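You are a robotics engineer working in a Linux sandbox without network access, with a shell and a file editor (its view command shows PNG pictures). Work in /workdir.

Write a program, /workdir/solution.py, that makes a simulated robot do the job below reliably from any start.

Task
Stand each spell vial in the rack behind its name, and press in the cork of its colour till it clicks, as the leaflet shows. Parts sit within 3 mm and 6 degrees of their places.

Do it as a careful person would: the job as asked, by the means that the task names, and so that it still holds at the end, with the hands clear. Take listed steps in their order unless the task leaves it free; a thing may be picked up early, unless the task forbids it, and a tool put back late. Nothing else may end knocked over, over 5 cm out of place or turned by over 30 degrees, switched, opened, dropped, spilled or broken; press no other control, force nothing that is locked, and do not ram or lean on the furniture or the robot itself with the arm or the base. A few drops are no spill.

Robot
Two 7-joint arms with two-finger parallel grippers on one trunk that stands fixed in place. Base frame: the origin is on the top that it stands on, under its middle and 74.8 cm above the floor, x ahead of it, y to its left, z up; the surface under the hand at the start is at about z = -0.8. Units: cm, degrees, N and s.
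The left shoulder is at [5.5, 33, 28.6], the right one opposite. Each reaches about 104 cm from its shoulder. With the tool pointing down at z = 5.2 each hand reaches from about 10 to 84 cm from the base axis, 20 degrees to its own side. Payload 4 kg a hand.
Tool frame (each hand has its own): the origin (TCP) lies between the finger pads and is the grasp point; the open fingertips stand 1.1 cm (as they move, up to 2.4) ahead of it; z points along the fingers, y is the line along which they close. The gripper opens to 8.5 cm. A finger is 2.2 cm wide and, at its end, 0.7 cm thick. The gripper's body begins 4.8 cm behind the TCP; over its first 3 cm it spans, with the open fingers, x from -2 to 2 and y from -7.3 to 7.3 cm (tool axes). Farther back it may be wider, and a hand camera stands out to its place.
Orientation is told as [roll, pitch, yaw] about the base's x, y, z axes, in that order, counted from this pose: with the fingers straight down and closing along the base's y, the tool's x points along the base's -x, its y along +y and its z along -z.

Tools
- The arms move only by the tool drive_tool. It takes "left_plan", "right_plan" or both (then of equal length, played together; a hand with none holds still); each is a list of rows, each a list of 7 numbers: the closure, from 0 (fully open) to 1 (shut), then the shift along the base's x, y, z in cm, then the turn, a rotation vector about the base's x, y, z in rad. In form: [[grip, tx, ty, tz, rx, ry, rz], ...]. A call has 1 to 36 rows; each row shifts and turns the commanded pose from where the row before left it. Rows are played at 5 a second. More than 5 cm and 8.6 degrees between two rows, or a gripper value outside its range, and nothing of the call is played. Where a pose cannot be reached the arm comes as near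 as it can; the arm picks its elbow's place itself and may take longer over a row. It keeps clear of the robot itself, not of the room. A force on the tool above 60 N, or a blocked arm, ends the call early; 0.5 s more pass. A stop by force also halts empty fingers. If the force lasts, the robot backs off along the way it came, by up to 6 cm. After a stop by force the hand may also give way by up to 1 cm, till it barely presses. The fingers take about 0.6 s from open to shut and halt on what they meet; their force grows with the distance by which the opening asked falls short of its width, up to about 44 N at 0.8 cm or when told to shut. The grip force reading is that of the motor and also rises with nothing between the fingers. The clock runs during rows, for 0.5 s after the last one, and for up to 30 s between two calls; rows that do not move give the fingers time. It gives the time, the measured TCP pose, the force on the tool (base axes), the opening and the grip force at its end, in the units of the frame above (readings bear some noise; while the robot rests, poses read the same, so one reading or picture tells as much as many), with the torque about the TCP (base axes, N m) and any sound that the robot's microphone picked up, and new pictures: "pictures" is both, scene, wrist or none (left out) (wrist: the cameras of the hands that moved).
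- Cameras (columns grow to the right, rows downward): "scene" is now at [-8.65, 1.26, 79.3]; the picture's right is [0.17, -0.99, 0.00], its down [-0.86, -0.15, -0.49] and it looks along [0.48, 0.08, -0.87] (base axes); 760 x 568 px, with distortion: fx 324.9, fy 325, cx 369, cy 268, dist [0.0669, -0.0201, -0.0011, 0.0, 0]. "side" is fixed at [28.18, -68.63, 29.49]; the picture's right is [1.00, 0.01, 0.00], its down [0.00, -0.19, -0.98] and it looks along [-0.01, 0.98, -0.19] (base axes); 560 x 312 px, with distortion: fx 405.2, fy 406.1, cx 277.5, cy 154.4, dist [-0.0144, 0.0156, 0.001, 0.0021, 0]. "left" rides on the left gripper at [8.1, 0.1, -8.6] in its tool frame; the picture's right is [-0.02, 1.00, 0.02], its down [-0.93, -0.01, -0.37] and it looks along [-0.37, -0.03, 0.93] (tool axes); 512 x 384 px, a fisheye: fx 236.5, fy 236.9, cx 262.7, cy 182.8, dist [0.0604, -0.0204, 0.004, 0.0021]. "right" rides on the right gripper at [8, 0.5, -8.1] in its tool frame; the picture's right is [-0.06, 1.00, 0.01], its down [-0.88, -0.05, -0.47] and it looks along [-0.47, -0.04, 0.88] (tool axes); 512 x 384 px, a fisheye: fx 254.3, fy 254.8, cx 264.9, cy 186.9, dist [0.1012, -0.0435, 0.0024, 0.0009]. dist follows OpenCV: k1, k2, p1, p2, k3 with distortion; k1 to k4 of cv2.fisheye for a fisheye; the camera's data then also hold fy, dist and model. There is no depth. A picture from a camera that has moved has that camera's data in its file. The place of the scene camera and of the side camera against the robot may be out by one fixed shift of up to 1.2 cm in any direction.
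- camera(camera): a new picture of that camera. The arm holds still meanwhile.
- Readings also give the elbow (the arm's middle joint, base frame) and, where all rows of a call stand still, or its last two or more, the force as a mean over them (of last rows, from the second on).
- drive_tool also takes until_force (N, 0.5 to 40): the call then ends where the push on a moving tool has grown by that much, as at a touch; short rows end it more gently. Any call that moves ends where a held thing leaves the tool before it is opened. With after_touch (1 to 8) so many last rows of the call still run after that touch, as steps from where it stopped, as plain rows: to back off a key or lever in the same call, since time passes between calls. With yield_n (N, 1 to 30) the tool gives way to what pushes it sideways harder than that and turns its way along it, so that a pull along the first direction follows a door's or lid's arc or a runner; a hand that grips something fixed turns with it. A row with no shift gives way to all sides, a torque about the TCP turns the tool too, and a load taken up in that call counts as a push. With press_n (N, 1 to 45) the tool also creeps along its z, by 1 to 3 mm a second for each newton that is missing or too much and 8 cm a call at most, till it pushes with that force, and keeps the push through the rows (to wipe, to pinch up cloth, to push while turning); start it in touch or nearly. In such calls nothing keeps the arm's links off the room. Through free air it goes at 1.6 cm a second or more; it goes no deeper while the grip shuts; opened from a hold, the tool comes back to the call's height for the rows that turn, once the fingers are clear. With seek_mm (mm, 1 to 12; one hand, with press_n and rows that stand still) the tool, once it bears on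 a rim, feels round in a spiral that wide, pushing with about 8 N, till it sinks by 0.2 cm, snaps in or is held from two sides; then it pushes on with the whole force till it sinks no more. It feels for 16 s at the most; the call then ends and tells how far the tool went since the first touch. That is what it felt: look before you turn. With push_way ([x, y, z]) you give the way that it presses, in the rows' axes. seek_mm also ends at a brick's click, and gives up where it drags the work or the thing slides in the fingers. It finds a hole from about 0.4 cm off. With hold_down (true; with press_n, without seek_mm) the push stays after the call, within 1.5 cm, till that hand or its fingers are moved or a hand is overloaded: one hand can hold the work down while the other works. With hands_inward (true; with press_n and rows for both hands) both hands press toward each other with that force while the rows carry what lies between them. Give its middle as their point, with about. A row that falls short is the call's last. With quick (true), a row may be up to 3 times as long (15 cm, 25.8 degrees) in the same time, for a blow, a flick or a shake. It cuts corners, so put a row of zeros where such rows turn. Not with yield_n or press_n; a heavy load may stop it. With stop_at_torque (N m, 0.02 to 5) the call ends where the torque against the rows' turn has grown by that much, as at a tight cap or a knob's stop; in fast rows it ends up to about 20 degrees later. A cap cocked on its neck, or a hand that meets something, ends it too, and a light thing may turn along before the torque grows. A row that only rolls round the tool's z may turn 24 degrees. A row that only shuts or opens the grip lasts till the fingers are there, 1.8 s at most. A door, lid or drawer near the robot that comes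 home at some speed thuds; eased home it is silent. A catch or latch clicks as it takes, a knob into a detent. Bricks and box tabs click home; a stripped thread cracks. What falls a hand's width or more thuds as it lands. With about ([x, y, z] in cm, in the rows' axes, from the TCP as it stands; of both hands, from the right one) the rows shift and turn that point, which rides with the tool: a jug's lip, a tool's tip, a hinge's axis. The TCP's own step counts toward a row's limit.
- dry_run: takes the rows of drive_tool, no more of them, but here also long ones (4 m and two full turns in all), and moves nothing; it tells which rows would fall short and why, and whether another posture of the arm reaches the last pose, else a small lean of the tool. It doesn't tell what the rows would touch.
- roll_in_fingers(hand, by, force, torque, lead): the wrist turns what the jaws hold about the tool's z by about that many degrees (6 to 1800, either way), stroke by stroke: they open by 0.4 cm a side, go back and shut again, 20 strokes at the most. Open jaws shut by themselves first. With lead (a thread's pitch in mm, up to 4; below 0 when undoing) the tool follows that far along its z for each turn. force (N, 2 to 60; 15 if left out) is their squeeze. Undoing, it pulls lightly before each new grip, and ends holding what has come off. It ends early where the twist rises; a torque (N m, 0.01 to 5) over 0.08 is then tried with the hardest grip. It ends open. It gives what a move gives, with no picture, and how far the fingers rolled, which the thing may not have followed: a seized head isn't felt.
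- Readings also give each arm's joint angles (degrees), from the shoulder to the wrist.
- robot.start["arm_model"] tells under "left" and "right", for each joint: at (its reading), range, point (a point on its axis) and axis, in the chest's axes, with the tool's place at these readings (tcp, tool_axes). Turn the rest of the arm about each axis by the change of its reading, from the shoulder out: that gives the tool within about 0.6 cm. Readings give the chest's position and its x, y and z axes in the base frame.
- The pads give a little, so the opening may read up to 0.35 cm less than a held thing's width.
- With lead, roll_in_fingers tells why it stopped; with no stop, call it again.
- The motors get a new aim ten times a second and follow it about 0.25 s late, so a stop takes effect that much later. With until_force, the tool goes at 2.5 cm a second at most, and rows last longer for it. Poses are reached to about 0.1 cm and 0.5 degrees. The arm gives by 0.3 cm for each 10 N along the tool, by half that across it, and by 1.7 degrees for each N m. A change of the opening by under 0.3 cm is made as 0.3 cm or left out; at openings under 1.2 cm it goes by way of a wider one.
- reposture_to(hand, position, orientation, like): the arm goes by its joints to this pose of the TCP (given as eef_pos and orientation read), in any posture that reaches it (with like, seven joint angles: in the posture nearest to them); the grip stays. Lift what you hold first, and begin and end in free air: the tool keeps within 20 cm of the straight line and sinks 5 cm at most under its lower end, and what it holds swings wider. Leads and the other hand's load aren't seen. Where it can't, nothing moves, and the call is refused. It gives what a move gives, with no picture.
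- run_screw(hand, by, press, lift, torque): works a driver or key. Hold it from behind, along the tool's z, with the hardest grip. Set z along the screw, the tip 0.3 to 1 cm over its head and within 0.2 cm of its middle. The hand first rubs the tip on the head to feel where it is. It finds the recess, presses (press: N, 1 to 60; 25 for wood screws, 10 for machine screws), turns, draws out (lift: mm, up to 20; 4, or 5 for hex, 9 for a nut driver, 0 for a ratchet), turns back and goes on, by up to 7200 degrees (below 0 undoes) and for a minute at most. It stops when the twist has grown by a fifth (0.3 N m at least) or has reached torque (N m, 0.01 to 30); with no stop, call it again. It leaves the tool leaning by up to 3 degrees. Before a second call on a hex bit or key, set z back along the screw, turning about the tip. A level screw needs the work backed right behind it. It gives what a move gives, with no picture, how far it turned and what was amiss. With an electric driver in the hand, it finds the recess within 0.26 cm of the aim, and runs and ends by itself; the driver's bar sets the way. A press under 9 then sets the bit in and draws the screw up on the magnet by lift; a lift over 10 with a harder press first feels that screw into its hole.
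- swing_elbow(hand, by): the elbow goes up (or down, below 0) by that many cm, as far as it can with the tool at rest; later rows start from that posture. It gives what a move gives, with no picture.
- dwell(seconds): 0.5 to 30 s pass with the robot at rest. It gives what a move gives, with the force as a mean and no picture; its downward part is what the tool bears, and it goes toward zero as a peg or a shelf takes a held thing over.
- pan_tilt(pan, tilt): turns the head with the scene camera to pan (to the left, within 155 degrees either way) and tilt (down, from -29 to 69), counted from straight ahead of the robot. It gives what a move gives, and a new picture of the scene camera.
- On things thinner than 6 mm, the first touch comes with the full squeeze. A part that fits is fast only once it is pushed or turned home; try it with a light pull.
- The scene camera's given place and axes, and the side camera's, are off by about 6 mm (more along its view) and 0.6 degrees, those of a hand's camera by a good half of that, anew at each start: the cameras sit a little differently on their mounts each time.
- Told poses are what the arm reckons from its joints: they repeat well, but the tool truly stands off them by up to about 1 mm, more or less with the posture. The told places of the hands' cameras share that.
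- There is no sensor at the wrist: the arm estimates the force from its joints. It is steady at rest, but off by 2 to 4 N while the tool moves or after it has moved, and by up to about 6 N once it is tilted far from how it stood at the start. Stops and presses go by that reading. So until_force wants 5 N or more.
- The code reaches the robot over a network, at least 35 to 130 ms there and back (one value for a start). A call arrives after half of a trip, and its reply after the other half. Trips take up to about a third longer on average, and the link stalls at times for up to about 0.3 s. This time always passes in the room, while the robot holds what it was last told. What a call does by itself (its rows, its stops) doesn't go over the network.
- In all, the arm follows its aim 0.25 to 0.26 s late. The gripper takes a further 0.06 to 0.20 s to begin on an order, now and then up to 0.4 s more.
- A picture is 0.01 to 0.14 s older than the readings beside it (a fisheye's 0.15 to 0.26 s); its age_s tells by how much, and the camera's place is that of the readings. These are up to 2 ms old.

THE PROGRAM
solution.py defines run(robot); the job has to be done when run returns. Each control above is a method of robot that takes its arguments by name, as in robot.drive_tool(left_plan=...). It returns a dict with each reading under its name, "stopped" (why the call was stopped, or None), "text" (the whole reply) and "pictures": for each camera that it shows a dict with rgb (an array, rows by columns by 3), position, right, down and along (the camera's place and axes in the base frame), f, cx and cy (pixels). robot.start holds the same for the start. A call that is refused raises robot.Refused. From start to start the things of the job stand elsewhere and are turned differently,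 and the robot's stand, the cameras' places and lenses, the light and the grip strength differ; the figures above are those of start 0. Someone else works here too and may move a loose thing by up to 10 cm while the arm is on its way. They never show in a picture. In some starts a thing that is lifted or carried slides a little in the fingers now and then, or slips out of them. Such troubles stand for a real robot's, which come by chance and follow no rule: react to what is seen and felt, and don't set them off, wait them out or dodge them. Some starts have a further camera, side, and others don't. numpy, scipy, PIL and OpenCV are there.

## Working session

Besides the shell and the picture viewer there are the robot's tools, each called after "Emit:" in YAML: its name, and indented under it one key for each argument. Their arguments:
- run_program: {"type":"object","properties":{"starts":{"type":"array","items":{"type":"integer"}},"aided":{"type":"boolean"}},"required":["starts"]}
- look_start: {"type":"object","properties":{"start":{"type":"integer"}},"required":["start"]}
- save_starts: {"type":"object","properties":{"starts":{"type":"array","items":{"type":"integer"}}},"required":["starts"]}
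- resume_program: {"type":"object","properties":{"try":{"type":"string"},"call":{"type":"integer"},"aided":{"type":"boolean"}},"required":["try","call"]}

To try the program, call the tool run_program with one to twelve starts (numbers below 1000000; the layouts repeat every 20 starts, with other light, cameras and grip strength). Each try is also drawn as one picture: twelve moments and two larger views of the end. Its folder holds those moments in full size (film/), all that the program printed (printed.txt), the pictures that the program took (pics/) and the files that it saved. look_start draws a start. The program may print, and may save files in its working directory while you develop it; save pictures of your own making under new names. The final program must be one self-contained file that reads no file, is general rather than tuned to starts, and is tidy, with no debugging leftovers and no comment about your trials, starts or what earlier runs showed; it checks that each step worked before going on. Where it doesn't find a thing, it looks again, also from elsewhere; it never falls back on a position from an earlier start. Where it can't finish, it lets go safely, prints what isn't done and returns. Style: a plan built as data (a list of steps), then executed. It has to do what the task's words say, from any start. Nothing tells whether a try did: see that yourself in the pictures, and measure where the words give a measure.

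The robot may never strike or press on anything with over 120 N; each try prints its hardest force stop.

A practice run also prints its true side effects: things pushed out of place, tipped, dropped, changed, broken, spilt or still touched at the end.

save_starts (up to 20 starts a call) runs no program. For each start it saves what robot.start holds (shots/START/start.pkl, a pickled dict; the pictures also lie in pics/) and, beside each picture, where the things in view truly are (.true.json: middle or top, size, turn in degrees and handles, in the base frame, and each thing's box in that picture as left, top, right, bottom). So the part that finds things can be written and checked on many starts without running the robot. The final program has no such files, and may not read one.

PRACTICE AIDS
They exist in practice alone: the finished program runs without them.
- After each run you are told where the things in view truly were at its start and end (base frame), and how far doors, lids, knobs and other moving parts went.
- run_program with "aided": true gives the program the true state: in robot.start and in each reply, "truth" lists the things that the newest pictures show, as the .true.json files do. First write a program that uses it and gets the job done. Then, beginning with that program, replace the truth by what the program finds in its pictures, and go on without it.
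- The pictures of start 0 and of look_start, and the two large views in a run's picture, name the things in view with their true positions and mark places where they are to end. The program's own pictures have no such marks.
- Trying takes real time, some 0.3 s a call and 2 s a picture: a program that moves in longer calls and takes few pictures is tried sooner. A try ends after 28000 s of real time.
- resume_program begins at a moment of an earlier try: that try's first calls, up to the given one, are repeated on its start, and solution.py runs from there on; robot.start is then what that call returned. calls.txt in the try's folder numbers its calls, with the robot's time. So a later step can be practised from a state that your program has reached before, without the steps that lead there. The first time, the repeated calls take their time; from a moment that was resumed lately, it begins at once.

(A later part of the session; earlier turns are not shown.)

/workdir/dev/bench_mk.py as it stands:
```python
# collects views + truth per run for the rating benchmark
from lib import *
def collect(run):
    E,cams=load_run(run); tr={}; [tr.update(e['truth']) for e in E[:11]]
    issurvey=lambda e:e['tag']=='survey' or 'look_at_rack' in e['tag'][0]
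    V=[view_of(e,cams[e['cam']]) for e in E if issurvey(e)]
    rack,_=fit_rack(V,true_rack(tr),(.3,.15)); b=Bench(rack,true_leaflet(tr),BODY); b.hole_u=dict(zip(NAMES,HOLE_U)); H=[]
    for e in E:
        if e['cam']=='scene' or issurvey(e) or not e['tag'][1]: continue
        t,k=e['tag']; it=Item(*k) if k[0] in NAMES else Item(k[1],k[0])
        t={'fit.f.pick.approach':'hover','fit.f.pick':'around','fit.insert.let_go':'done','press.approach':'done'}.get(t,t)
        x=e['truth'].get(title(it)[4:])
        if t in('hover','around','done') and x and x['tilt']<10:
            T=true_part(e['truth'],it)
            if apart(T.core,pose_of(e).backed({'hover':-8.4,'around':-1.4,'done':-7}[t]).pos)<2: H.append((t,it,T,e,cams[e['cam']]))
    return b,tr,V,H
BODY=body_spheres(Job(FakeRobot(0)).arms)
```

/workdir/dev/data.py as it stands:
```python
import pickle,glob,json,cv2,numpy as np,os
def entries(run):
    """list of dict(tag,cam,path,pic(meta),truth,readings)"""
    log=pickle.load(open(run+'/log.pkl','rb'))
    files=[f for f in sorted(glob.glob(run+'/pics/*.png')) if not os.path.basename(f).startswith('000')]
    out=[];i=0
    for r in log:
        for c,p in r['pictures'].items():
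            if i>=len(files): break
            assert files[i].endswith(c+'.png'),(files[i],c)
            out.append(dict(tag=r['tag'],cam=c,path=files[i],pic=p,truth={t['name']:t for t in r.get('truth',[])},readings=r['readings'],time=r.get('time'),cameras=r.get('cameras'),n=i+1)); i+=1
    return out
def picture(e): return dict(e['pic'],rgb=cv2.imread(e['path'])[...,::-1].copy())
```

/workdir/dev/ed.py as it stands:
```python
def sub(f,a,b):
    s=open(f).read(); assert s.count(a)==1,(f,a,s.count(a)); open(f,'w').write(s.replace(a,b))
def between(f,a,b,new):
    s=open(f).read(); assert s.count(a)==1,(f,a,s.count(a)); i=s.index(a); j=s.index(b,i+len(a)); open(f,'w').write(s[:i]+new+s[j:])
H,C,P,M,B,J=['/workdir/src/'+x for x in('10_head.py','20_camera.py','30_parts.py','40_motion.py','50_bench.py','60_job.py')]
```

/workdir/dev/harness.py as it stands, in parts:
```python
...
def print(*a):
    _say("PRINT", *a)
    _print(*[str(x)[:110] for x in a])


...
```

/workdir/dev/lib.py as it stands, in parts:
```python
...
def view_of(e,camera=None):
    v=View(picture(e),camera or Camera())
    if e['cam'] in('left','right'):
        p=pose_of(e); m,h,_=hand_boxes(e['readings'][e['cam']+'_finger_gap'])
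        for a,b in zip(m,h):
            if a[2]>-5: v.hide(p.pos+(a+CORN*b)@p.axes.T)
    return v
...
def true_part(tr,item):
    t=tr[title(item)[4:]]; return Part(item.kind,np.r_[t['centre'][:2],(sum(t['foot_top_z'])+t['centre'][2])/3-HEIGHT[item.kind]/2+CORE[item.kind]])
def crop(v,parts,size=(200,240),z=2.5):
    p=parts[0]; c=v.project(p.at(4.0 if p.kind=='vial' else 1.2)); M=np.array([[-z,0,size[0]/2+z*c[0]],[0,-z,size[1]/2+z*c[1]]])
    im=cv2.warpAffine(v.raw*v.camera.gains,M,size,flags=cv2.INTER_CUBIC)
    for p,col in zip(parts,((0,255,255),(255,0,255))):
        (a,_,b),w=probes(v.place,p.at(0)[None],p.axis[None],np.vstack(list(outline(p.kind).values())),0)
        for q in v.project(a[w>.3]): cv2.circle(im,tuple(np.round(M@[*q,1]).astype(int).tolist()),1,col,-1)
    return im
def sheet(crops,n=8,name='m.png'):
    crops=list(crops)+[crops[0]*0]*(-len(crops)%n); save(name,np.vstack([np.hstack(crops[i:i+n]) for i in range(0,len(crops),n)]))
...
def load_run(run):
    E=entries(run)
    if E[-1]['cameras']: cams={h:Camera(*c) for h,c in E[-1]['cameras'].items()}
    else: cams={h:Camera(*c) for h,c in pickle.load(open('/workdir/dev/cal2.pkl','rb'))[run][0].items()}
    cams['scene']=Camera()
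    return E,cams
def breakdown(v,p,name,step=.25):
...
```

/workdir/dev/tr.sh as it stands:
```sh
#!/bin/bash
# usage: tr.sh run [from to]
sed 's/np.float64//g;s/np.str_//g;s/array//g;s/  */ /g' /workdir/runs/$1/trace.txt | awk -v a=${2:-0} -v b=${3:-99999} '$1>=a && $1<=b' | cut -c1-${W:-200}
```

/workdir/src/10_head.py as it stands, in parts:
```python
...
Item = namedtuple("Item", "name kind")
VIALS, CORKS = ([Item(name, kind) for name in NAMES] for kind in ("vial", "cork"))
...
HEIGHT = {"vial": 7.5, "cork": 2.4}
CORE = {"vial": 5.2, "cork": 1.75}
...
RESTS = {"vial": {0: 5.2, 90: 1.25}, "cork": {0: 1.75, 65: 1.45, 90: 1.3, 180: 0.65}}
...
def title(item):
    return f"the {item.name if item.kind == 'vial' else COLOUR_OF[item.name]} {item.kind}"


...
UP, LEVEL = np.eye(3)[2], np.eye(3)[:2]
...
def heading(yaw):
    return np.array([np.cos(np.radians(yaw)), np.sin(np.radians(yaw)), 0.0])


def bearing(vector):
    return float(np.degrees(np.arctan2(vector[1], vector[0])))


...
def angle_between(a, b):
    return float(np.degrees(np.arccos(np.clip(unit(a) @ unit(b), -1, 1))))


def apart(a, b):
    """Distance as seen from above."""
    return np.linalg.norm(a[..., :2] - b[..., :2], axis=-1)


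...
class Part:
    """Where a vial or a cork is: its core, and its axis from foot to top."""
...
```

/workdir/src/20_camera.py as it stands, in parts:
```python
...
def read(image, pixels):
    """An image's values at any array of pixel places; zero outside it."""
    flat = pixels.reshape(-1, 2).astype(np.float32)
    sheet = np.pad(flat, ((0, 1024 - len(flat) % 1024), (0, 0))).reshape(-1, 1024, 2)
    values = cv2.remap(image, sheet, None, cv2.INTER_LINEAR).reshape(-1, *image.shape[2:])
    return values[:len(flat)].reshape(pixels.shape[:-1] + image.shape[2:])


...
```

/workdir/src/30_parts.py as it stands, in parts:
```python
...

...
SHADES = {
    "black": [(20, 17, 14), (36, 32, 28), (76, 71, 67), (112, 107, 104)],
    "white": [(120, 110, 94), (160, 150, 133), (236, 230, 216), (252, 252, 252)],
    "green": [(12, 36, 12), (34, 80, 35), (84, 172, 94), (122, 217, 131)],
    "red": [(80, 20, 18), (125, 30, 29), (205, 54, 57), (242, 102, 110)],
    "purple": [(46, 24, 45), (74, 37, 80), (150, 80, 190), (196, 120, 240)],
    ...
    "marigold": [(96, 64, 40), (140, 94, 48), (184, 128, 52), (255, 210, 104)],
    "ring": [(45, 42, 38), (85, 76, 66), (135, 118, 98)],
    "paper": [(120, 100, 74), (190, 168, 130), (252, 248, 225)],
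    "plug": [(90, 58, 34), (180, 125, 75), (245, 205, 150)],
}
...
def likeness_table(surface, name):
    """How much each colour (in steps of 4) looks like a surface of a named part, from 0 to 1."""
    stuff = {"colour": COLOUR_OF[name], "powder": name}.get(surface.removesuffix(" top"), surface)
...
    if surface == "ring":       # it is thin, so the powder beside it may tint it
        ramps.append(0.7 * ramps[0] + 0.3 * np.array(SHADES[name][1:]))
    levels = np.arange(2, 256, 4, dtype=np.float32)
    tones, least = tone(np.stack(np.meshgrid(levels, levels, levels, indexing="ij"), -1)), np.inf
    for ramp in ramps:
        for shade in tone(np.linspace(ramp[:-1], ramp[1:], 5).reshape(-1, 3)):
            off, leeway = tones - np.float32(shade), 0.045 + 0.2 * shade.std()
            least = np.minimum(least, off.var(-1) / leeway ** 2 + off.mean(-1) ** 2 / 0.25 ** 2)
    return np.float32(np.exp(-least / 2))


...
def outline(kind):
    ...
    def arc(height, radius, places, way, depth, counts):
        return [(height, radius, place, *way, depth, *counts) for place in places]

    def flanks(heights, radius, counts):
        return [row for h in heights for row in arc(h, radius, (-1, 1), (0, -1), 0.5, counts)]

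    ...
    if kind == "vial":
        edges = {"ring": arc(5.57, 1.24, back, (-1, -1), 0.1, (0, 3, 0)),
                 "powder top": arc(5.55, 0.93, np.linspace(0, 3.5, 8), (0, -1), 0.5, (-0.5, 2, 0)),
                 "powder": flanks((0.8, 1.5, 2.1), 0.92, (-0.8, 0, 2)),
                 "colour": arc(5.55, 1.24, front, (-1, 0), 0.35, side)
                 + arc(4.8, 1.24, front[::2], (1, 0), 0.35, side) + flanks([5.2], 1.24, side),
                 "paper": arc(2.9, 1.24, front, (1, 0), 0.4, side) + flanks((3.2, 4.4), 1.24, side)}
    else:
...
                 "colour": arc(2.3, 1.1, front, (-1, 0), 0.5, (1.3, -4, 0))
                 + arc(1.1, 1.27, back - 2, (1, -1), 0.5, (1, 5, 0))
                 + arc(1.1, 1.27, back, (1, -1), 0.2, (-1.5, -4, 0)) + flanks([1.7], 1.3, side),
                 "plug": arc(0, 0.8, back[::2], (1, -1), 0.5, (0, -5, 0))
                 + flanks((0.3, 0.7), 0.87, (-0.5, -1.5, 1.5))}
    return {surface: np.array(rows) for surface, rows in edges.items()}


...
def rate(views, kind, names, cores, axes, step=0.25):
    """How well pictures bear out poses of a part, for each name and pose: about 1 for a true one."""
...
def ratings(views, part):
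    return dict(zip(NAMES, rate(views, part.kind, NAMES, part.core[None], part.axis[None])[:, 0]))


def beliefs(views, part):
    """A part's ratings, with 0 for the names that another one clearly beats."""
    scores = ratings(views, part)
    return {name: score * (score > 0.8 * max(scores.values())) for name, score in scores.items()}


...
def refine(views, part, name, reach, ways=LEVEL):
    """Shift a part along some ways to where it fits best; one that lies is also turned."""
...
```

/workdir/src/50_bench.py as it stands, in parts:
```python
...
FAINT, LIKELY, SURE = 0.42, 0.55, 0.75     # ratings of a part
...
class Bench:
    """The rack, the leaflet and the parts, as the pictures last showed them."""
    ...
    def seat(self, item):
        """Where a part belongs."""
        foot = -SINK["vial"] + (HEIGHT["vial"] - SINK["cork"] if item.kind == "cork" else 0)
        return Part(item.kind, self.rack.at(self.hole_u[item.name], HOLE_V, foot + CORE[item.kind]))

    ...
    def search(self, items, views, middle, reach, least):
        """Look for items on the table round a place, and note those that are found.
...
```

```bash
cd /workdir && for r in 012_start48 012_start9; do echo == $r; dev/tr.sh $r 250 | grep "FAULT\|MOVED\|search.*((\|picked.*cork\|PRINT\|confirm.*cork\|swing" | grep -v "grooved" | awk '{k=$2 $3 $4 $5; if(k!=p || $2!="PRINT") print; p=k}' | sed 's/fit\.//;s/Item(name=//;s/, kind=/ /' | cut -c1-135; done
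```

```text
== 012_start48
 299.1 swing_elbow insert.carry.approach.use ['left hand out of reach, approached as far as the arm can: row 1']
 331.5 swing_elbow insert.carry.approach.use ['left hand out of reach, approached as far as the arm can: row 1']
 348.7 confirm 42 salt cork 0.99 err [0.11 0.09 0.02] tilt 0
 354.7 confirm 43 salt cork 0.88 err [0.06 0.11 0.02] tilt 0
 357.3 picked salt cork left [19.1 1.5 6.3] 32 0 gap 2.59 q [ 66. 29. -2. 125. 2. 26. 78.]
 360.3 FAULT drop 'salt' 'cork') [22. 4.5 14. ]
 360.3 PRINT fit: forced drop
 365.0 MOVED black cork [19.0, 1.4, 1.2] -> [21.4, 4.1, 1.2] tilt 0 yaw 93.0 find.look_at.approach
 367.3 search salt cork 2.5s (([21.5, 4.1, 1.8]), 0, 0, (1.04), 'err [0.05 0.05 0.02] tilt 0')
 375.3 confirm 46 salt cork 0.99 err [-0.08 0.11 0.02] tilt 0
 381.4 confirm 47 salt cork 0.92 err [-0.08 0.11 0.02] tilt 0
 384.1 picked salt cork left [21.4 4.2 6.4] 80 0 gap 2.56 q [ 61. 28. -2. 128. 2. 25. 36.]
 427.6 confirm 52 ash cork 0.98 err [0.03 0.09 0.02] tilt 0
 432.4 confirm 53 ash cork 0.83 err [0.03 0.11 0.02] tilt 0
 434.8 picked ash cork right [20.5 15.2 6.5] 8 0 gap 2.59 q [ 70. 42. -6. 93. 5. 45. 110.]
 438.1 FAULT drop 'ash' 'cork') [24.6 14.2 15. ]
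 438.1 PRINT fit: forced drop
 443.2 MOVED white cork [20.5, 15.1, 1.2] -> [25.7, 14.4, 1.3] tilt 90 yaw -79.0 find.look_at.approach
 445.5 search ash cork 2.4s (([26.7, 14.6, 1.5]), 65, 15, (1.07), 'err [ 0.51 0.11 -0.06] tilt 90')
 445.5 PRINT fit: no arm has a clear way there
 456.7 confirm 56 sage cork 1.04 err [0.07 0.11 0.02] tilt 0
 462.3 confirm 57 sage cork 0.97 err [0.03 0.09 0.02] tilt 0
 464.9 picked sage cork right [12.6 -2.2 6.4] 8 15 gap 2.59 q [ 55. 32. -14. 123. -10. 34. 130.]
 468.3 FAULT drop 'sage' 'cork') [19.1 0.5 13. ]
 468.3 PRINT fit: forced drop
 473.1 MOVED green cork [12.2, -2.4, 1.2] -> [15.4, -0.4, 1.2] tilt 180 yaw -103.0 find.look_at.approach
 594.9 PRINT fit: the green cork is not to be found
1215.0 confirm 113 rose cork 1.06 err [0.06 0.13 0.02] tilt 0
1221.1 confirm 114 rose cork 1.06 err [0.08 0.14 0.02] tilt 0
1223.7 picked rose cork right [21.3 7.8 6.4] 8 0 gap 2.56 q [ 66. 36. -4. 107. 4. 37. 115.]
1227.4 FAULT drop 'rose' 'cork') [26.7 5.4 15. ]
1227.4 PRINT fit: forced drop
1232.7 MOVED red cork [21.2, 7.6, 1.2] -> [25.1, 8.4, 1.2] tilt 0 yaw -148.0 find.look_at.approach
1235.0 search rose cork 2.6s (([25.3, 8.5, 1.8]), 0, 0, (1.03), 'err [0.21 0.06 0.02] tilt 0')
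1241.4 confirm 117 rose cork 1.03 err [0.17 0.03 0.02] tilt 0
1247.5 confirm 118 rose cork 1.03 err [0.1 0.04 0.02] tilt 0
1250.1 picked rose cork right [25.3 8.5 6.4] 0 0 gap 2.56 q [ 64. 38. -2. 103. 2. 39. 113.]
1279.5 confirm 123 lavender cork 1.01 err [0.03 0.01 0.02] tilt 0
1284.7 confirm 124 lavender cork 0.94 err [0.03 0.03 0.02] tilt 0
1287.2 picked lavender cork right [40.7 18.9 6.4] -24 0 gap 2.56 q [ 58. 56. 4. 63. -4. 61. 102.]
1290.2 FAULT drop 'lavender' 'cork') [39.5 14.4 14. ]
1290.2 PRINT fit: forced drop
1295.2 MOVED purple cork [40.7, 18.8, 1.2] -> [39.5, 14.4, 1.2] tilt 0 yaw -55.0 find.look_at.approach
1297.5 search lavender cork 2.7s (([39.6, 14.4, 1.8]), 0, 0, (0.93), 'err [0.15 0.03 0.02] tilt 0')
1304.2 confirm 127 lavender cork 1.01 err [0.11 0.03 0.02] tilt 0
1310.1 confirm 128 lavender cork 0.80 err [0.11 0.02 0.02] tilt 0
1312.7 picked lavender cork right [40. 14.4 6.3] 8 15 gap 2.56 q [ 46. 59. -8. 58. -4. 75. 139.]
1340.3 confirm 133 marigold cork 1.07 err [0.06 0. 0.02] tilt 0
1345.3 confirm 134 marigold cork 0.95 err [0.06 0.01 0.02] tilt 0
1347.9 picked marigold cork right [42.7 -3.7 6.4] -8 15 gap 2.56 q [ 28. 46. -7. 88. -6. 58. 142.]
1350.7 FAULT drop 'marigold' 'cork') [42. -4.1 12. ]
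1350.7 PRINT fit: forced drop
1356.0 MOVED yellow cork [42.3, -3.6, 1.2] -> [40.7, -4.0, 1.2] tilt 0 yaw -34.0 find.look_at.approach
1358.3 search marigold cork 2.5s (([40.9, -4. , 1.8]), 0, 0, (0.85), 'err [0.17 0.02 0.02] tilt 0')
1364.8 confirm 137 marigold cork 1.04 err [0.1 0.06 0.02] tilt 0
1369.9 confirm 138 marigold cork 0.89 err [0.06 0.01 0.02] tilt 0
1372.5 picked marigold cork right [41.2 -3.9 6.4] 0 15 gap 2.53 q [ 29. 45. -8. 90. -4. 58. 147.]
1403.5 PRINT fit: no arm has a clear way there
1532.8 PRINT fit: the green cork is not to be found
2313.8 PRINT Not done: the white cork is not in its place; the green cork is not in its place; the white cork has not clicked; the gree
== 012_start9
 252.4 swing_elbow insert.carry.approach.use ['left hand out of reach, approached as far as the arm can: row 1']
 318.1 confirm 42 salt cork 1.00 err [ 0.04 0.03 -0. ] tilt 0
 323.8 confirm 43 salt cork 0.71 err [-0.01 0.04 -0. ] tilt 0
 326.3 picked salt cork left [21.5 7.9 5.4] 8 15 gap 2.56 q [ 32. 33. -18. 127. -6. 30. 129.]
 329.2 FAULT drop 'salt' 'cork') [24.8 11.9 13. ]
 329.2 PRINT fit: forced drop
 334.8 MOVED black cork [21.1, 7.9, 0.2] -> [24.9, 11.4, 0.2] tilt 0 yaw -115.0 find.look_at.approach
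 337.8 search salt cork 2.5s (([25. , 11.4, 0.7]), 0, 0, (1.05), 'err [ 0.1 0.03 -0. ] tilt 0')
 343.9 confirm 46 salt cork 0.93 err [ 0.04 -0.02 -0. ] tilt 0
 348.8 confirm 47 salt cork 0.70 err [-0.02 -0.03 -0. ] tilt 0
 351.4 picked salt cork left [25.4 11.4 5.3] 8 15 gap 2.56 q [ 22. 34. -20. 125. -0. 33. 133.]
 393.1 confirm 52 ash cork 1.16 err [ 0.01 -0.09 -0. ] tilt 0
 398.2 confirm 53 ash cork 1.05 err [ 0.01 -0.09 -0. ] tilt 0
 400.8 picked ash cork right [18.6 16.2 5.4] 8 0 gap 2.56 q [ 73. 44. -4. 92. 4. 44. 109.]
 404.1 FAULT drop 'ash' 'cork') [24.6 18.2 13.9]
 404.1 PRINT fit: forced drop
 409.0 MOVED white cork [18.6, 16.2, 0.2] -> [24.4, 16.8, 0.3] tilt 65 yaw -79.0 find.look_at.approach
 411.2 search ash cork 2.5s (([24.8, 16.5, 0.4]), 65, -15, (1.03), 'err [-0.04 -0.16 -0.09] tilt 65')
 411.2 PRINT fit: no arm has a clear way there
 423.0 confirm 56 sage cork 0.95 err [ 0.08 0.01 -0. ] tilt 0
 427.7 confirm 57 sage cork 0.81 err [ 0.04 0.02 -0. ] tilt 0
 430.2 picked sage cork right [28.3 -1. 5.4] 8 0 gap 2.59 q [ 52. 34. -4. 116. 4. 30. 129.]
 433.1 FAULT drop 'sage' 'cork') [31.5 4.6 12. ]
 433.1 PRINT fit: forced drop
 437.9 MOVED green cork [28.2, -1.0, 0.2] -> [32.5, 4.8, 0.2] tilt 0 yaw -135.0 find.look_at.approach
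 440.1 search sage cork 2.2s (([32.6, 4.7, 0.7]), 0, 0, (0.95), 'err [ 0.14 -0.08 -0. ] tilt 0')
 450.3 confirm 60 sage cork 0.73 err [ 0.02 -0.08 -0. ] tilt 0
 456.3 confirm 61 sage cork 0.92 err [-0.04 -0.05 -0. ] tilt 0
 458.8 picked sage cork right [32.2 4.7 5.3] -176 15 gap 2.56 q [ 92. 42. 41. 113. -32. 27. -29.]
 461.0 swing_elbow insert.carry.approach.use ['right hand out of reach, approached as far as the arm can: row 1']
 476.5 swing_elbow press.approach.use ['right hand out of reach, approached as far as the arm can: row 1']
 494.1 confirm 66 rose cork 0.94 err [ 0.05 0.01 -0. ] tilt 0
 499.1 confirm 67 rose cork 0.85 err [-0.01 0. -0. ] tilt 0
 501.7 picked rose cork right [27. 19.8 5.4] 32 0 gap 2.56 q [ 59. 52. -18. 78. 17. 53. 132.]
 503.8 FAULT drop 'rose' 'cork') [27. 19.8 5.4]
 503.8 PRINT fit: forced drop
 511.7 search rose cork 2.4s (([27. , 19.7, 0.7]), 0, 0, (0.86), 'err [ 0.06 -0.06 -0. ] tilt 0')
 520.9 confirm 70 rose cork 0.94 err [-0.06 -0.14 -0. ] tilt 0
 525.6 confirm 71 rose cork 0.75 err [-0.04 -0.09 -0. ] tilt 0
 528.1 picked rose cork right [26.8 19.7 5.3] -128 0 gap 2.56 q [ 79. 50. 20. 80. -19. 53. -2.]
 573.4 confirm 76 lavender cork 0.99 err [-0. 0.07 -0. ] tilt 0
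 578.4 confirm 77 lavender cork 0.87 err [-0.02 0.05 -0. ] tilt 0
 580.9 picked lavender cork left [47.3 24.8 5.4] 16 0 gap 2.59 q [ 13. 36. 2. 110. -2. 34. 154.]
 583.9 FAULT drop 'lavender' 'cork') [45.8 21.4 12.9]
 583.9 PRINT fit: forced drop
 588.4 MOVED purple cork [47.3, 24.8, 0.2] -> [44.8, 23.8, 0.3] tilt 90 yaw -157.0 find.look_at.approach
 590.6 search lavender cork 2.3s (([44.5, 24.3, 0.3]), 90, 111, (0.91), 'err [-0.08 -0.01 -0. ] tilt 90')
 590.6 PRINT fit: no arm has a clear way there
 601.9 confirm 80 marigold cork 1.04 err [ 0.03 0.07 -0. ] tilt 0
 607.0 confirm 81 marigold cork 0.96 err [ 0. 0.07 -0. ] tilt 0
 609.5 picked marigold cork left [47.2 6.8 5.3] 8 0 gap 2.59 q [ 31. 42. -2. 97. 3. 41. 137.]
 612.9 FAULT drop 'marigold' 'cork') [46.5 6.4 11. ]
 612.9 PRINT fit: forced drop
 618.7 MOVED yellow cork [47.1, 6.7, 0.2] -> [46.7, 6.3, 0.3] tilt 65 yaw -93.0 find.look_at.approach
 713.0 PRINT fit: the yellow cork is not to be found
 949.7 swing_elbow find.look_at.approach.use ['left hand out of reach, approached as far as the arm can: row 1']
 956.3 PRINT fit: the yellow cork is not to be found
1070.6 swing_elbow find.look_at.approach.use ['left hand out of reach, approached as far as the arm can: row 1']
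1073.4 PRINT fit: the yellow cork is not to be found
1189.9 swing_elbow find.look_at.approach.use ['left hand out of reach, approached as far as the arm can: row 1']
1196.3 PRINT fit: the yellow cork is not to be found
1222.9 swing_elbow inspect.look_at.approach.use ['left hand out of reach, approached as far as the arm can: row 1']
1250.4 confirm 139 ash cork 1.10 err [-0.07 -0.06 -0.09] tilt 65
1255.7 confirm 140 ash cork 1.06 err [-0.09 -0.03 -0.09] tilt 65
1258.3 picked ash cork right [25.5 16.6 5.1] -12 25 gap 2.59 q [ 53. 53. -4. 80. -23. 60. 126.]
1270.0 confirm 142 ash cork 0.87 err [ 0.1 -0.01 -0. ] tilt 0
1274.1 confirm 143 ash cork 1.14 err [-0.09 -0.07 -0. ] tilt 0
1279.2 confirm 144 ash cork 0.90 err [-0.09 -0.07 -0. ] tilt 0
1281.5 picked ash cork right [24.6 14.2 5.4] 8 0 gap 2.56 q [ 57. 45. -18. 92. 18. 45. 105.]
1307.8 PRINT fit: no arm has a clear way there
1421.7 PRINT fit: the yellow cork is not to be found
1543.5 swing_elbow find.look_at.approach.use ['left hand out of reach, approached as far as the arm can: row 1']
1550.0 search marigold cork 12.0s (([46.8, 6.2, 0.7]), 0, 0, (0.56), 'err [ 0.12 -0.06 -0.1 ] tilt 65')
1578.5 confirm 171 marigold cork 0.58 err [ 0.58 -0.02 -0.1 ] tilt 65
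1583.6 confirm 172 marigold cork 0.48 err [ 0.54 0.04 -0.1 ] tilt 65
1586.2 picked marigold cork left [47.4 6.4 5.4] 8 0 gap 2.64 q [ 37. 42. 7. 96. -7. 42. 145.]
1657.1 PRINT fit: the yellow cork does not go into its place
1671.8 confirm 178 marigold cork 0.60 err [ 0.46 -0.29 -0.1 ] tilt 65
1676.7 confirm 179 marigold cork 0.91 err [ 0.36 -0.38 -0.1 ] tilt 65
1681.3 confirm 180 marigold cork 0.62 err [ 0.39 -0.37 -0.1 ] tilt 65
1682.5 PRINT fit: the fingers missed the yellow cork
1688.0 MOVED yellow cork [18.0, 5.3, 0.3] -> [17.8, 4.9, 0.3] tilt 65 yaw -123.0 find.look_at.approach
1760.2 swing_elbow find.look_at.approach.use ['left hand out of reach, approached as far as the arm can: row 1']
1782.8 search marigold cork 12.3s (([18.2, 4.6, 0.7]), 0, 0, (0.78), 'err [ 0.44 -0.31 -0.1 ] tilt 65')
1826.4 confirm 192 marigold cork 0.63 err [ 0.53 -0.45 -0.1 ] tilt 65
1831.5 confirm 193 marigold cork 0.58 err [ 0.51 -0.39 -0.1 ] tilt 65
1832.9 PRINT fit: the yellow cork is askew in the fingers
1838.7 confirm 194 marigold cork 0.88 err [-0.07 0.01 -0.09] tilt 65
1838.7 PRINT fit: the yellow cork does not lie as it did
1846.5 confirm 195 marigold cork 1.10 err [-0.12 0.01 -0.09] tilt 65
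1851.1 confirm 196 marigold cork 0.79 err [-0.27 0.25 -0.09] tilt 65
1853.8 picked marigold cork right [18.9 4.1 5.1] 141 -42 gap 2.56 q [ 59. 47. 28. 121. -74. 65. -12.]
1903.7 PRINT Not done: the purple cork is not in its place; the purple cork has not clicked
```

```bash
cd /workdir/dev && cat >> lib.py <<'E'

def true_pose(views,tr,item,table):
    """Best-fitting pose with the true middle and lean (the truth doesn't tell which way it leans)."""
    t=tr[title(item)[4:]]; k=item.kind; lean=min(RESTS[k],key=lambda l:abs(l-t['tilt'])); c,s,_=heading(lean)
    axes=np.array([c*UP+s*heading(y) for y in range(0,360,5)]); cores=np.array(t['centre'])+(CORE[k]-HEIGHT[k]/2)*axes
    if abs(cores[0,2]-table-RESTS[k][lean])<.5: cores[:,2]=table+RESTS[k][lean]
    j=rate(views,k,[item.name],cores,axes)[0].argmax(); return Part(k,cores[j],axes[j])
E
cat > d8.py <<'E'
from lib import *
crops=[]
for a in sys.argv[1:]:
    run,name,kind,ns=a.split(':'); ns=eval(ns); E,cams=load_run('../runs/'+run); it=Item(name,kind)
    es=[e for e in E if e['n'] in ns and title(it)[4:] in e['truth']]; V=[view_of(e,cams[e['cam']]) for e in es]
    table=[e for e in E if 'vial rack' in e['truth']][0]['truth']['vial rack']['foot_top_z'][0]
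    T=refine(V,true_pose(V,es[0]['truth'],it,table),name,.1); print(a,T.core.round(1),T.lean,round(bearing(T.axis)),'%.2f'%ratings(V,T)[name])
    for e,v in zip(es,V): print('  ',e['n'],'%.2f'%ratings([v],T)[name],breakdown(v,T,name)); crops.append(crop(v,[T],(200,200),3.5 if kind=='cork' else 2))
sheet(crops,6)
E
python3 d8.py '012_start48:sage:cork:[58,59,60,61]' '012_start48:ash:cork:[54,55]' '012_start9:marigold:cork:[82,83,171,172]' '012_start9:marigold:cork:[181,182,192,193,194,195]' '012_start9:lavender:cork:[78,79]'
```

```text
012_start48:sage:cork:[58,59,60,61] [15.4 -0.4  0.6] 180 0 0.37
   58 0.31 colour w15 c0.58 l0.13 [123 124  79]/[162 138  96] | plug w9 c0.47 l0.94 [195 151  90]/[166 161 115]
   59 0.40 colour w15 c0.62 l0.20 [113 117  70]/[157 134  91] | plug w9 c0.57 l0.95 [188 145  85]/[137 138  95]
   60 0.34 colour w14 c0.56 l0.17 [117 123  79]/[153 131  91] | plug w9 c0.52 l0.94 [186 143  83]/[146 148 106]
   61 0.00 colour w7 c0.95 l0.09 [52 53 15]/[134 113  66] | plug w3 c0.49 l0.62 [144 110  52]/[144 127  74]
012_start48:ash:cork:[54,55] [26.3 14.7  1.3] 90 21 0.85
   54 0.92 colour w8 c0.89 l0.72 [185 178 164]/[59 49 36] | plug w9 c0.74 l0.83 [145 105  60]/[132 106  73]
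   55 0.69 colour w12 c0.76 l0.52 [180 162 138]/[90 71 50] | plug w9 c0.60 l0.85 [139  95  52]/[121  94  63]
012_start9:marigold:cork:[82,83,171,172] [47.2  6.4  0.5] 65 6 0.83
   82 0.46 colour w14 c0.75 l0.34 [241 225 103]/[180 153 115] | plug w4 c0.36 l0.92 [173 133  86]/[142 117  93]
   83 0.44 colour w14 c0.76 l0.31 [236 223 105]/[175 148 110] | plug w4 c0.52 l0.90 [161 123  79]/[119  96  75]
   171 0.95 colour w16 c0.86 l0.85 [201 172  52]/[142 116  89] | plug w4 c0.54 l0.94 [119  87  53]/[89 70 55]
   172 1.04 colour w7 c0.91 l0.88 [128 102  25]/[148 120  96] | plug w7 c0.86 l0.75 [98 72 46]/[48 37 29]
012_start9:marigold:cork:[181,182,192,193,194,195] [18.2  4.6  0.4] 65 -40 0.90
   181 0.62 colour top w3 c0.51 l0.96 [259 245 120]/[227 205 130] | colour w15 c0.73 l0.48 [252 231  86]/[182 154 107] | plug w3 c0.61 l0.92 [162 119  68]/[147 120  97]
   182 0.70 colour top w3 c0.56 l0.98 [243 229 107]/[211 189 117] | colour w15 c0.74 l0.58 [232 211  75]/[169 142  98] | plug w3 c0.66 l0.90 [152 112  63]/[134 109  88]
   192 0.72 colour w16 c0.81 l0.60 [235 216  78]/[166 138 109] | plug w3 c0.54 l0.94 [156 114  69]/[137 113  94]
   193 1.04 colour w10 c0.91 l0.86 [163 133  39]/[161 134 111] | plug w5 c0.76 l0.93 [122  87  54]/[80 62 52]
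   194 0.87 colour w16 c0.84 l0.76 [211 189  62]/[148 122  96] | plug w3 c0.51 l0.95 [135  96  58]/[114  91  76]
   195 1.08 colour top w14 c0.85 l0.94 [198 173  61]/[124 100  78] | colour w9 c0.92 l0.90 [173 141  40]/[73 56 40]
012_start9:lavender:cork:[78,79] [44.5 24.3  0.3] 90 111 0.90
   78 0.82 colour top w1 c0.70 l0.36 [99 66 97]/[113  77 112] | colour w16 c0.83 l0.86 [114  66 138]/[137 112  91] | plug w3 c0.39 l0.89 [169 134  90]/[149 126 104]
   79 0.88 colour w7 c0.87 l0.94 [101  53 123]/[151 124 106] | plug w9 c0.53 l0.93 [159 123  80]/[165 137 110]
```

View /workdir/pics/m.png

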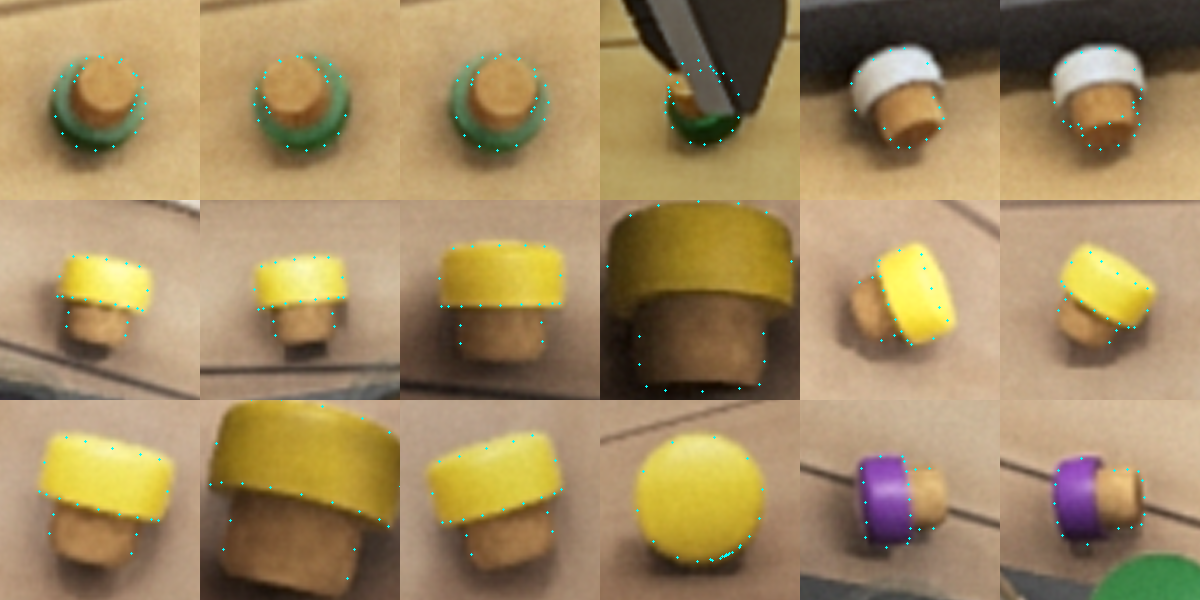

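```bash
cd /workdir/dev && cat p1.py && python3 - <<'E'
from ed import *
sub(P,"# Each stuff's colours with the rack as grey: flanks show the first three, tops all but the first.","# Each stuff's colours with the rack as grey: flanks show all but the last, tops all but the first.")
sub(P,'''    ramps = [np.array(SHADES[stuff][1:] if surface.endswith("top") else SHADES[stuff][:3])]''','''    ramps = [np.array(SHADES[stuff][1:] if surface.endswith("top") else SHADES[stuff][:-1])]''')
sub(P,'(135, 118, 98)],','(135, 118, 98), (180, 165, 145)],')
sub(P,'(252, 248, 225)],','(252, 248, 225), (255, 255, 255)],')
sub(P,'(245, 205, 150)],','(245, 205, 150), (255, 235, 190)],')
between(P,'''        edges = {"colour top": arc(2.15''','''    return {surface''','''        near, plug_side = back - 2, (-0.5, -1.5, 1.5)
        edges = {"colour top": arc(2.15, 1.25, back, (-1, -1), 0.5, (-0.3, 4, 0))
                 + arc(2.2, 1.22, front, (1, -1), 0.5, (0, 1.2, 0)),
                 "colour": arc(2.33, 1.1, front, (-1, 0), 0.5, (-9, 0, 10))
                 + arc(2.15, 1.25, near, (-1, -1), 0.3, (-0.3, -4, 0))
                 + arc(1.1, 1.27, near, (1, -1), 0.5, (1, 5, 0))
                 + arc(1.1, 1.27, (1.1, 1.35, 2.65, 2.9), (1, -1), 0.2, (-1.5, -4, 0)) + flanks([1.7], 1.3, side),
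                 "plug": arc(0, 0.8, back[::2], (1, -1), 0.5, (0, -5, 0))
                 + arc(0, 0.8, front[::2], (1, 0), 0.5, (-4, 0, 5))
                 + arc(1.1, 0.9, front[::2], (-1, -1), 0.4, (0, -3, 0)) + flanks((0.3, 0.7), 0.87, plug_side)}
''')
sub(P,'''        near, plug_side = back - 2, (-0.5, -1.5, 1.5)
''','''        near, plug_side = back - 2, (-0.5, -1.5, 1.5)
''')
E
cat > b5.py <<'E'
# tipped parts: does the search get place, lean and bearing from the first two find views (and with the hover view)?
import lib
from bench_mk import *
if os.environ.get('PATCH'): exec(os.environ['PATCH'],lib.__dict__)
for run in sum((sorted(glob.glob('../runs/'+a)) for a in sys.argv[1:]),[]):
    b,tr,V,H=collect(run); E,cams=load_run(run); tr={}; done=set()
    for k,e in enumerate(E[:-1]):
        tr.update(e['truth'])
        if not (e['tag'][1] and 'find' in e['tag'][0] and 'find' in E[k+1]['tag'][0] and 'find' not in E[k-1]['tag'][0]): continue
        it=Item(*e['tag'][1]); tr.update(E[k+1]['truth']); t=tr[title(it)[4:]]; key=it,tuple(np.round(t['centre']))
        if key in done: continue
        done.add(key); b.loose={}; b.seated=set()
        for o in VIALS+CORKS:
            if o!=it and title(o)[4:] in tr:
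                p=true_part(tr,o)
                if np.linalg.norm(p.core-b.seat(o).core)<.6: b.seated.add(o)
                else: b.loose[o]=p
        same=[x for x in E[k:] if title(it)[4:] in x['truth'] and np.linalg.norm(np.subtract(x['truth'][title(it)[4:]]['centre'],t['centre']))<.15 and x['tag'][1]==e['tag'][1]]
        hov=[x for x in same if 'pick' in x['tag'][0]][:2]
        W=[view_of(x,cams[x['cam']]) for x in E[k:k+2]+hov]; T=true_pose(W,tr,it,b.table); o=[]
        for views in [W[:2]]+([W[:3]] if hov else []):
            b.loose.pop(it,None); b.last_seen[it]=T.core; b.first_score={}; c=lib.Bench.best_match; alt={}
            def bm(items,parts,vs):
                for p in parts:
                    kk=p.lean if apart(p.core,T.core)<(1.5 if it.kind=='cork' else 3) else 'f'; alt[kk]=max(alt.get(kk,0),int(100*beliefs(vs,p)[it.name]))
                return c(b,items,parts,vs)
            b.best_match=bm; b.search([it],views,T.core+[2,1,0],22,FAINT); p=b.loose.get(it)
            o.append((f'{"ok " if p.lean==T.lean and apart(p.core,T.core)<.6 else "BAD"} d{apart(p.core,T.core):.1f} a{angle_between(p.axis,T.axis):.0f} ' if p else 'NONE')+str(alt).replace(': ',':'))
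        print(run[-7:],e['n'],it.name[:4],it.kind,'lean',t['tilt'],'z%.1f'%(T.ground-b.table),*o)
E
python3 b5.py '012*' '011*' '009*'
```

```text
from lib import *
import cam
def bench_of(i):
    job=Job(FakeRobot(i)); tr={**cam.truth(i+20),**cam.truth(i)}
    b=Bench(true_rack(tr),true_leaflet(tr),body_spheres(job.arms)); b.hole_u=dict(zip(NAMES,HOLE_U))
    for it in VIALS+CORKS:
        if title(it)[4:] in tr:
            p=true_part(tr,it); p.core[2]=b.table+CORE[it.kind]; b.loose[it]=p
        else: print('  no truth',it)
    [b.make_room(p.core,ELBOW_ROOM) for p in b.loose.values()]; job.bench=b
    return job,b
def ready(arm,b):
    az=bearing(b.rack.origin-arm.shoulder); got={}
    class L:
        readings=arm.link.readings
        def call(s,c,**a): got.update(a); return {'stopped':None}
    l=arm.link; arm.link=L(); arm.fold(az,READY_BENDS); arm.link=l
    r,t,y=got['orientation']; return Pose(np.array(got['position']),y,t,r)
if __name__=='__main__':
  for i in map(int,sys.argv[1:]):
    job,b=bench_of(i); out=[]; cur=None; pose=None; T=0
    for a in job.arms: a.parked=True
    for it in VIALS+CORKS:
        if it not in b.loose: b.seated.add(it); continue
        for k in range(4):
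            t0=time.time(); n=0; ok=False
            for arm,path in transfers(b,job.arms,it):
                n+=1
                st=pose if arm is cur else ready(arm,b)
                if arm.route(st,path[0],b.room(),PICK_GAP): ok=True; break
            if not ok: out.append(f'FAIL {it} {b.loose[it].core.round()} n={n}'); break
            cur=arm
            for a in job.arms: a.parked=a is not arm
            load=path[1].to_tool(b.loose.pop(it)); ends=seatings(b,arm,it,load); T=max(T,time.time()-t0)
            out.append(f'{arm.hand[0]}{path[1].tilt:+.0f}'+('' if n==1 else f'#{n}')+('' if ends else '>'))
            if ends: b.seated.add(it); pose=ends[0][1].backed(HOVER); break
            end=stopovers(b,job.arms,arm,it,load)[0][1]; b.loose[it]=end.to_base(load); pose=end.backed(HOVER)
    print(i,'T%.1f'%T,*out,flush=True)
start48 44 salt cork lean 0 z0.0 ok  d0.1 a0 {0:104, 65:103, 'f':53, 90:91, 180:45} ok  d0.1 a0 {0:101, 65:87, 'f':54, 90:75, 180:37}
start48 54 ash cork lean 90 z0.0 BAD d0.5 a30 {0:67, 65:103, 'f':64, 90:95, 180:35}
start48 58 sage cork lean 180 z0.0 ok  d0.1 a0 {65:24, 'f':39, 90:29, 180:53}
start48 115 rose cork lean 0 z0.0 ok  d0.2 a0 {0:102, 65:99, 'f':39, 90:89, 180:40} ok  d0.2 a0 {0:105, 'f':43, 65:102, 90:91, 180:44}
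start48 125 lave cork lean 0 z0.0 ok  d0.2 a0 {0:104, 65:96, 90:93, 'f':39, 180:36} ok  d0.1 a0 {0:105, 65:100, 90:87, 'f':34, 180:26}
start48 135 mari cork lean 0 z0.0 ok  d0.2 a0 {0:96, 'f':48, 65:81, 90:82, 180:64} ok  d0.2 a0 {0:101, 'f':42, 65:94, 90:85, 180:54}
_start9 44 salt cork lean 0 z0.0 ok  d0.1 a0 {0:105, 'f':41, 65:100, 90:82, 180:39} ok  d0.1 a0 {0:100, 'f':41, 65:101, 90:74, 180:37}
_start9 54 ash cork lean 65 z0.0 ok  d0.1 a10 {0:76, 'f':69, 65:102, 90:88, 180:37} ok  d0.0 a10 {0:88, 'f':55, 65:105, 90:99, 180:33}
_start9 58 sage cork lean 0 z0.0 ok  d0.2 a0 {0:89, 65:90, 90:93} ok  d0.1 a0 {0:88, 65:76, 90:81}
_start9 68 rose cork lean 0 z0.0 ok  d0.1 a0 {0:85, 65:76, 90:57, 180:45} ok  d0.1 a0 {0:91, 65:66, 90:55, 180:35}
_start9 78 lave cork lean 90 z0.0 ok  d0.1 a1 {0:53, 65:70, 90:91, 'f':53, 180:39}
_start9 82 mari cork lean 65 z0.0 ok  d0.2 a5 {0:61, 65:94, 90:82, 180:47} ok  d0.1 a4 {0:62, 65:99, 90:86, 180:47}
_start9 181 mari cork lean 65 z0.0 ok  d0.2 a5 {0:74, 65:97, 90:80, 180:42, 'f':33} ok  d0.2 a6 {0:75, 65:100, 90:79, 180:37, 'f':0}
start25 68 lave cork lean 0 z0.0 ok  d0.1 a0 {0:97, 65:92, 90:86, 'f':29} ok  d0.1 a0 {0:100, 65:91, 90:86, 'f':28}
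start28 25 sage vial lean 0 z0.0 ok  d0.1 a0 {0:81, 90:31} ok  d0.1 a0 {0:73, 90:28}
start28 71 sage cork lean 65 z0.0 ok  d0.2 a5 {0:64, 65:97, 90:88, 180:45} ok  d0.2 a5 {0:62, 65:103, 90:98, 'f':0, 180:48}
start28 114 mari cork lean 0 z0.0 ok  d0.2 a0 {0:77, 'f':45, 65:64, 90:52, 180:48} ok  d0.2 a0 {0:77, 'f':45, 65:64, 90:52, 180:48}
start35 44 salt cork lean 0 z0.0 ok  d0.2 a0 {0:94, 'f':44, 65:90, 90:91, 180:35} ok  d0.2 a0 {0:101, 'f':38, 65:99, 90:93, 180:36}
_start0 12 mari cork lean 0 z0.0 BAD d18.2 a0 {'f':54, 65:45, 90:44} ok  d0.1 a0 {0:92, 'f':62, 65:87, 90:84, 180:58}
_start0 107 mari cork lean 90 z0.0 BAD d0.4 a90 {0:78, 'f':49, 65:72, 90:74, 180:68} BAD d0.3 a90 {0:90, 'f':52, 65:75, 90:84, 180:69}
_start0 128 mari cork lean 0 z7.4 NONE{'f':42}
_start4 63 sage cork lean 0 z0.0 ok  d0.1 a0 {0:93, 65:79, 90:54} ok  d0.1 a0 {0:97, 65:84, 90:52}
```

```bash
cd /workdir/dev && PATCH='
def ratings(views, part):
    return dict(zip(NAMES, rate(views, part.kind, NAMES, part.core[None], part.axis[None],.1)[:, 0]))
' python3 - '012*' '011*' '009*' <<'E'
s=open('b5.py').read().replace('beliefs(vs,p)','lib.beliefs(vs,p)'); exec(s)
E
python3 d8.py '009_start0:marigold:cork:range(107,119)'
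```

```text
start48 44 salt cork lean 0 z0.0 BAD d0.3 a90 {0:63, 65:67, 'f':46, 90:72, 180:45} ok  d0.1 a0 {0:61, 65:65, 'f':42, 90:56, 180:27}
start48 54 ash cork lean 90 z0.0 BAD d0.5 a30 {0:54, 65:99, 'f':51, 90:95, 180:32}
start48 58 sage cork lean 180 z0.0 ok  d0.1 a0 {65:23, 'f':29, 90:27, 180:48}
start48 115 rose cork lean 0 z0.0 ok  d0.2 a0 {0:97, 65:89, 'f':31, 90:77, 180:41} ok  d0.2 a0 {0:99, 'f':31, 65:89, 90:80, 180:41}
start48 125 lave cork lean 0 z0.0 ok  d0.2 a0 {0:92, 65:78, 90:80, 'f':31, 180:30} ok  d0.1 a0 {0:97, 65:83, 90:68, 'f':26, 180:29}
start48 135 mari cork lean 0 z0.0 ok  d0.2 a0 {0:86, 'f':39, 65:68, 90:70, 180:51} ok  d0.2 a0 {0:93, 'f':33, 65:75, 90:66, 180:50}
_start9 44 salt cork lean 0 z0.0 ok  d0.1 a0 {0:104, 'f':36, 65:99, 90:85, 180:41} ok  d0.1 a0 {0:103, 'f':36, 65:96, 90:65, 180:37}
_start9 54 ash cork lean 65 z0.0 ok  d0.1 a10 {0:60, 'f':53, 65:101, 90:73, 180:30} ok  d0.0 a10 {0:71, 'f':41, 65:101, 90:68, 180:21}
_start9 58 sage cork lean 0 z0.0 ok  d0.2 a0 {0:81, 65:79, 90:79} ok  d0.1 a0 {0:83, 65:62, 90:66}
_start9 68 rose cork lean 0 z0.0 ok  d0.1 a0 {0:88, 65:75, 90:53, 180:39} ok  d0.1 a0 {0:84, 65:51, 90:37, 180:29}
_start9 78 lave cork lean 90 z0.0 ok  d0.1 a1 {0:45, 65:53, 90:85, 'f':48, 180:32}
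_start9 82 mari cork lean 65 z0.0 ok  d0.2 a5 {0:47, 65:86, 90:65, 180:38} ok  d0.1 a4 {0:46, 65:89, 90:69, 180:35}
_start9 181 mari cork lean 65 z0.0 ok  d0.2 a5 {0:63, 65:88, 90:70, 180:43, 'f':29} ok  d0.2 a6 {0:57, 65:90, 90:63, 180:34, 'f':23}
start25 68 lave cork lean 0 z0.0 ok  d0.1 a0 {0:91, 65:73, 90:74, 'f':26} ok  d0.1 a0 {0:90, 65:75, 90:73, 'f':21}
start28 25 sage vial lean 0 z0.0 ok  d0.1 a0 {0:78, 90:28} ok  d0.1 a0 {0:72, 90:22}
start28 71 sage cork lean 65 z0.0 ok  d0.2 a5 {0:47, 65:84, 90:67, 180:34} ok  d0.2 a5 {0:44, 65:90, 90:79, 'f':0, 180:36}
start28 114 mari cork lean 0 z0.0 ok  d0.2 a0 {0:72, 'f':43, 65:55, 90:49, 180:44} ok  d0.2 a0 {0:72, 'f':43, 65:55, 90:49, 180:44}
start35 44 salt cork lean 0 z0.0 ok  d0.2 a0 {0:75, 'f':33, 65:73, 90:74, 180:33} ok  d0.2 a0 {0:83, 'f':30, 65:82, 90:77, 180:34}
_start0 12 mari cork lean 0 z0.0 NONE{'f':44, 65:44, 90:39} ok  d0.1 a0 {0:85, 'f':53, 65:67, 90:77, 180:46}
_start0 107 mari cork lean 90 z0.0 BAD d0.4 a90 {0:66, 'f':47, 65:60, 90:68, 180:59} ok  d0.0 a14 {0:67, 'f':44, 65:56, 90:75, 180:58}
_start0 128 mari cork lean 0 z7.4 NONE{'f':41}
_start4 63 sage cork lean 0 z0.0 ok  d0.1 a0 {0:86, 65:67, 90:36} ok  d0.1 a0 {0:88, 65:67, 90:36}
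009_start0:marigold:cork:range(107,119) [46.5 -2.5  0.5] 90 102 0.57
   107 0.60 colour top w12 c0.88 l0.49 [143 109  19]/[167 149  78] | colour w11 c0.53 l0.73 [199 196 100]/[194 178 108] | plug w1 c0.45 l0.82 [189 167 102]/[209 203 131]
   108 0.68 colour top w5 c0.59 l0.74 [173 150  45]/[176 156  79] | colour w15 c0.64 l0.70 [203 197  98]/[180 156  84] | plug w5 c0.47 l0.79 [186 157  90]/[205 194 121]
   109 0.92 colour top w12 c0.86 l0.68 [131  99  21]/[161 143  68] | colour w11 c0.70 l0.95 [211 200  69]/[199 177 107] | plug w1 c0.60 l0.83 [193 162  90]/[218 206 125]
   110 0.58 colour top w13 c0.82 l0.25 [102  75  12]/[99 83 37] | colour w11 c0.81 l0.71 [137 113  36]/[182 163  97]
   111 0.00 
   112 0.00 
   113 0.00 
   114 0.00 
   115 0.01 colour top w12 c0.29 l0.01 [78 57 56]/[82 64 64] | colour w11 c0.35 l0.02 [78 53 65]/[97 73 79]
   116 0.02 colour top w12 c0.43 l0.00 [80 54 78]/[98 73 80] | colour w11 c0.21 l0.24 [189 178 139]/[203 196 143] | plug w1 c0.01 l0.67 [226 226 159]/[226 225 159]
   117 0.00 
   118 0.00 colour top w4 c0.04 l0.00 [26 22 19]/[25 21 17] | colour w2 c0.01 l0.00 [28 23 19]/[29 23 20]
```

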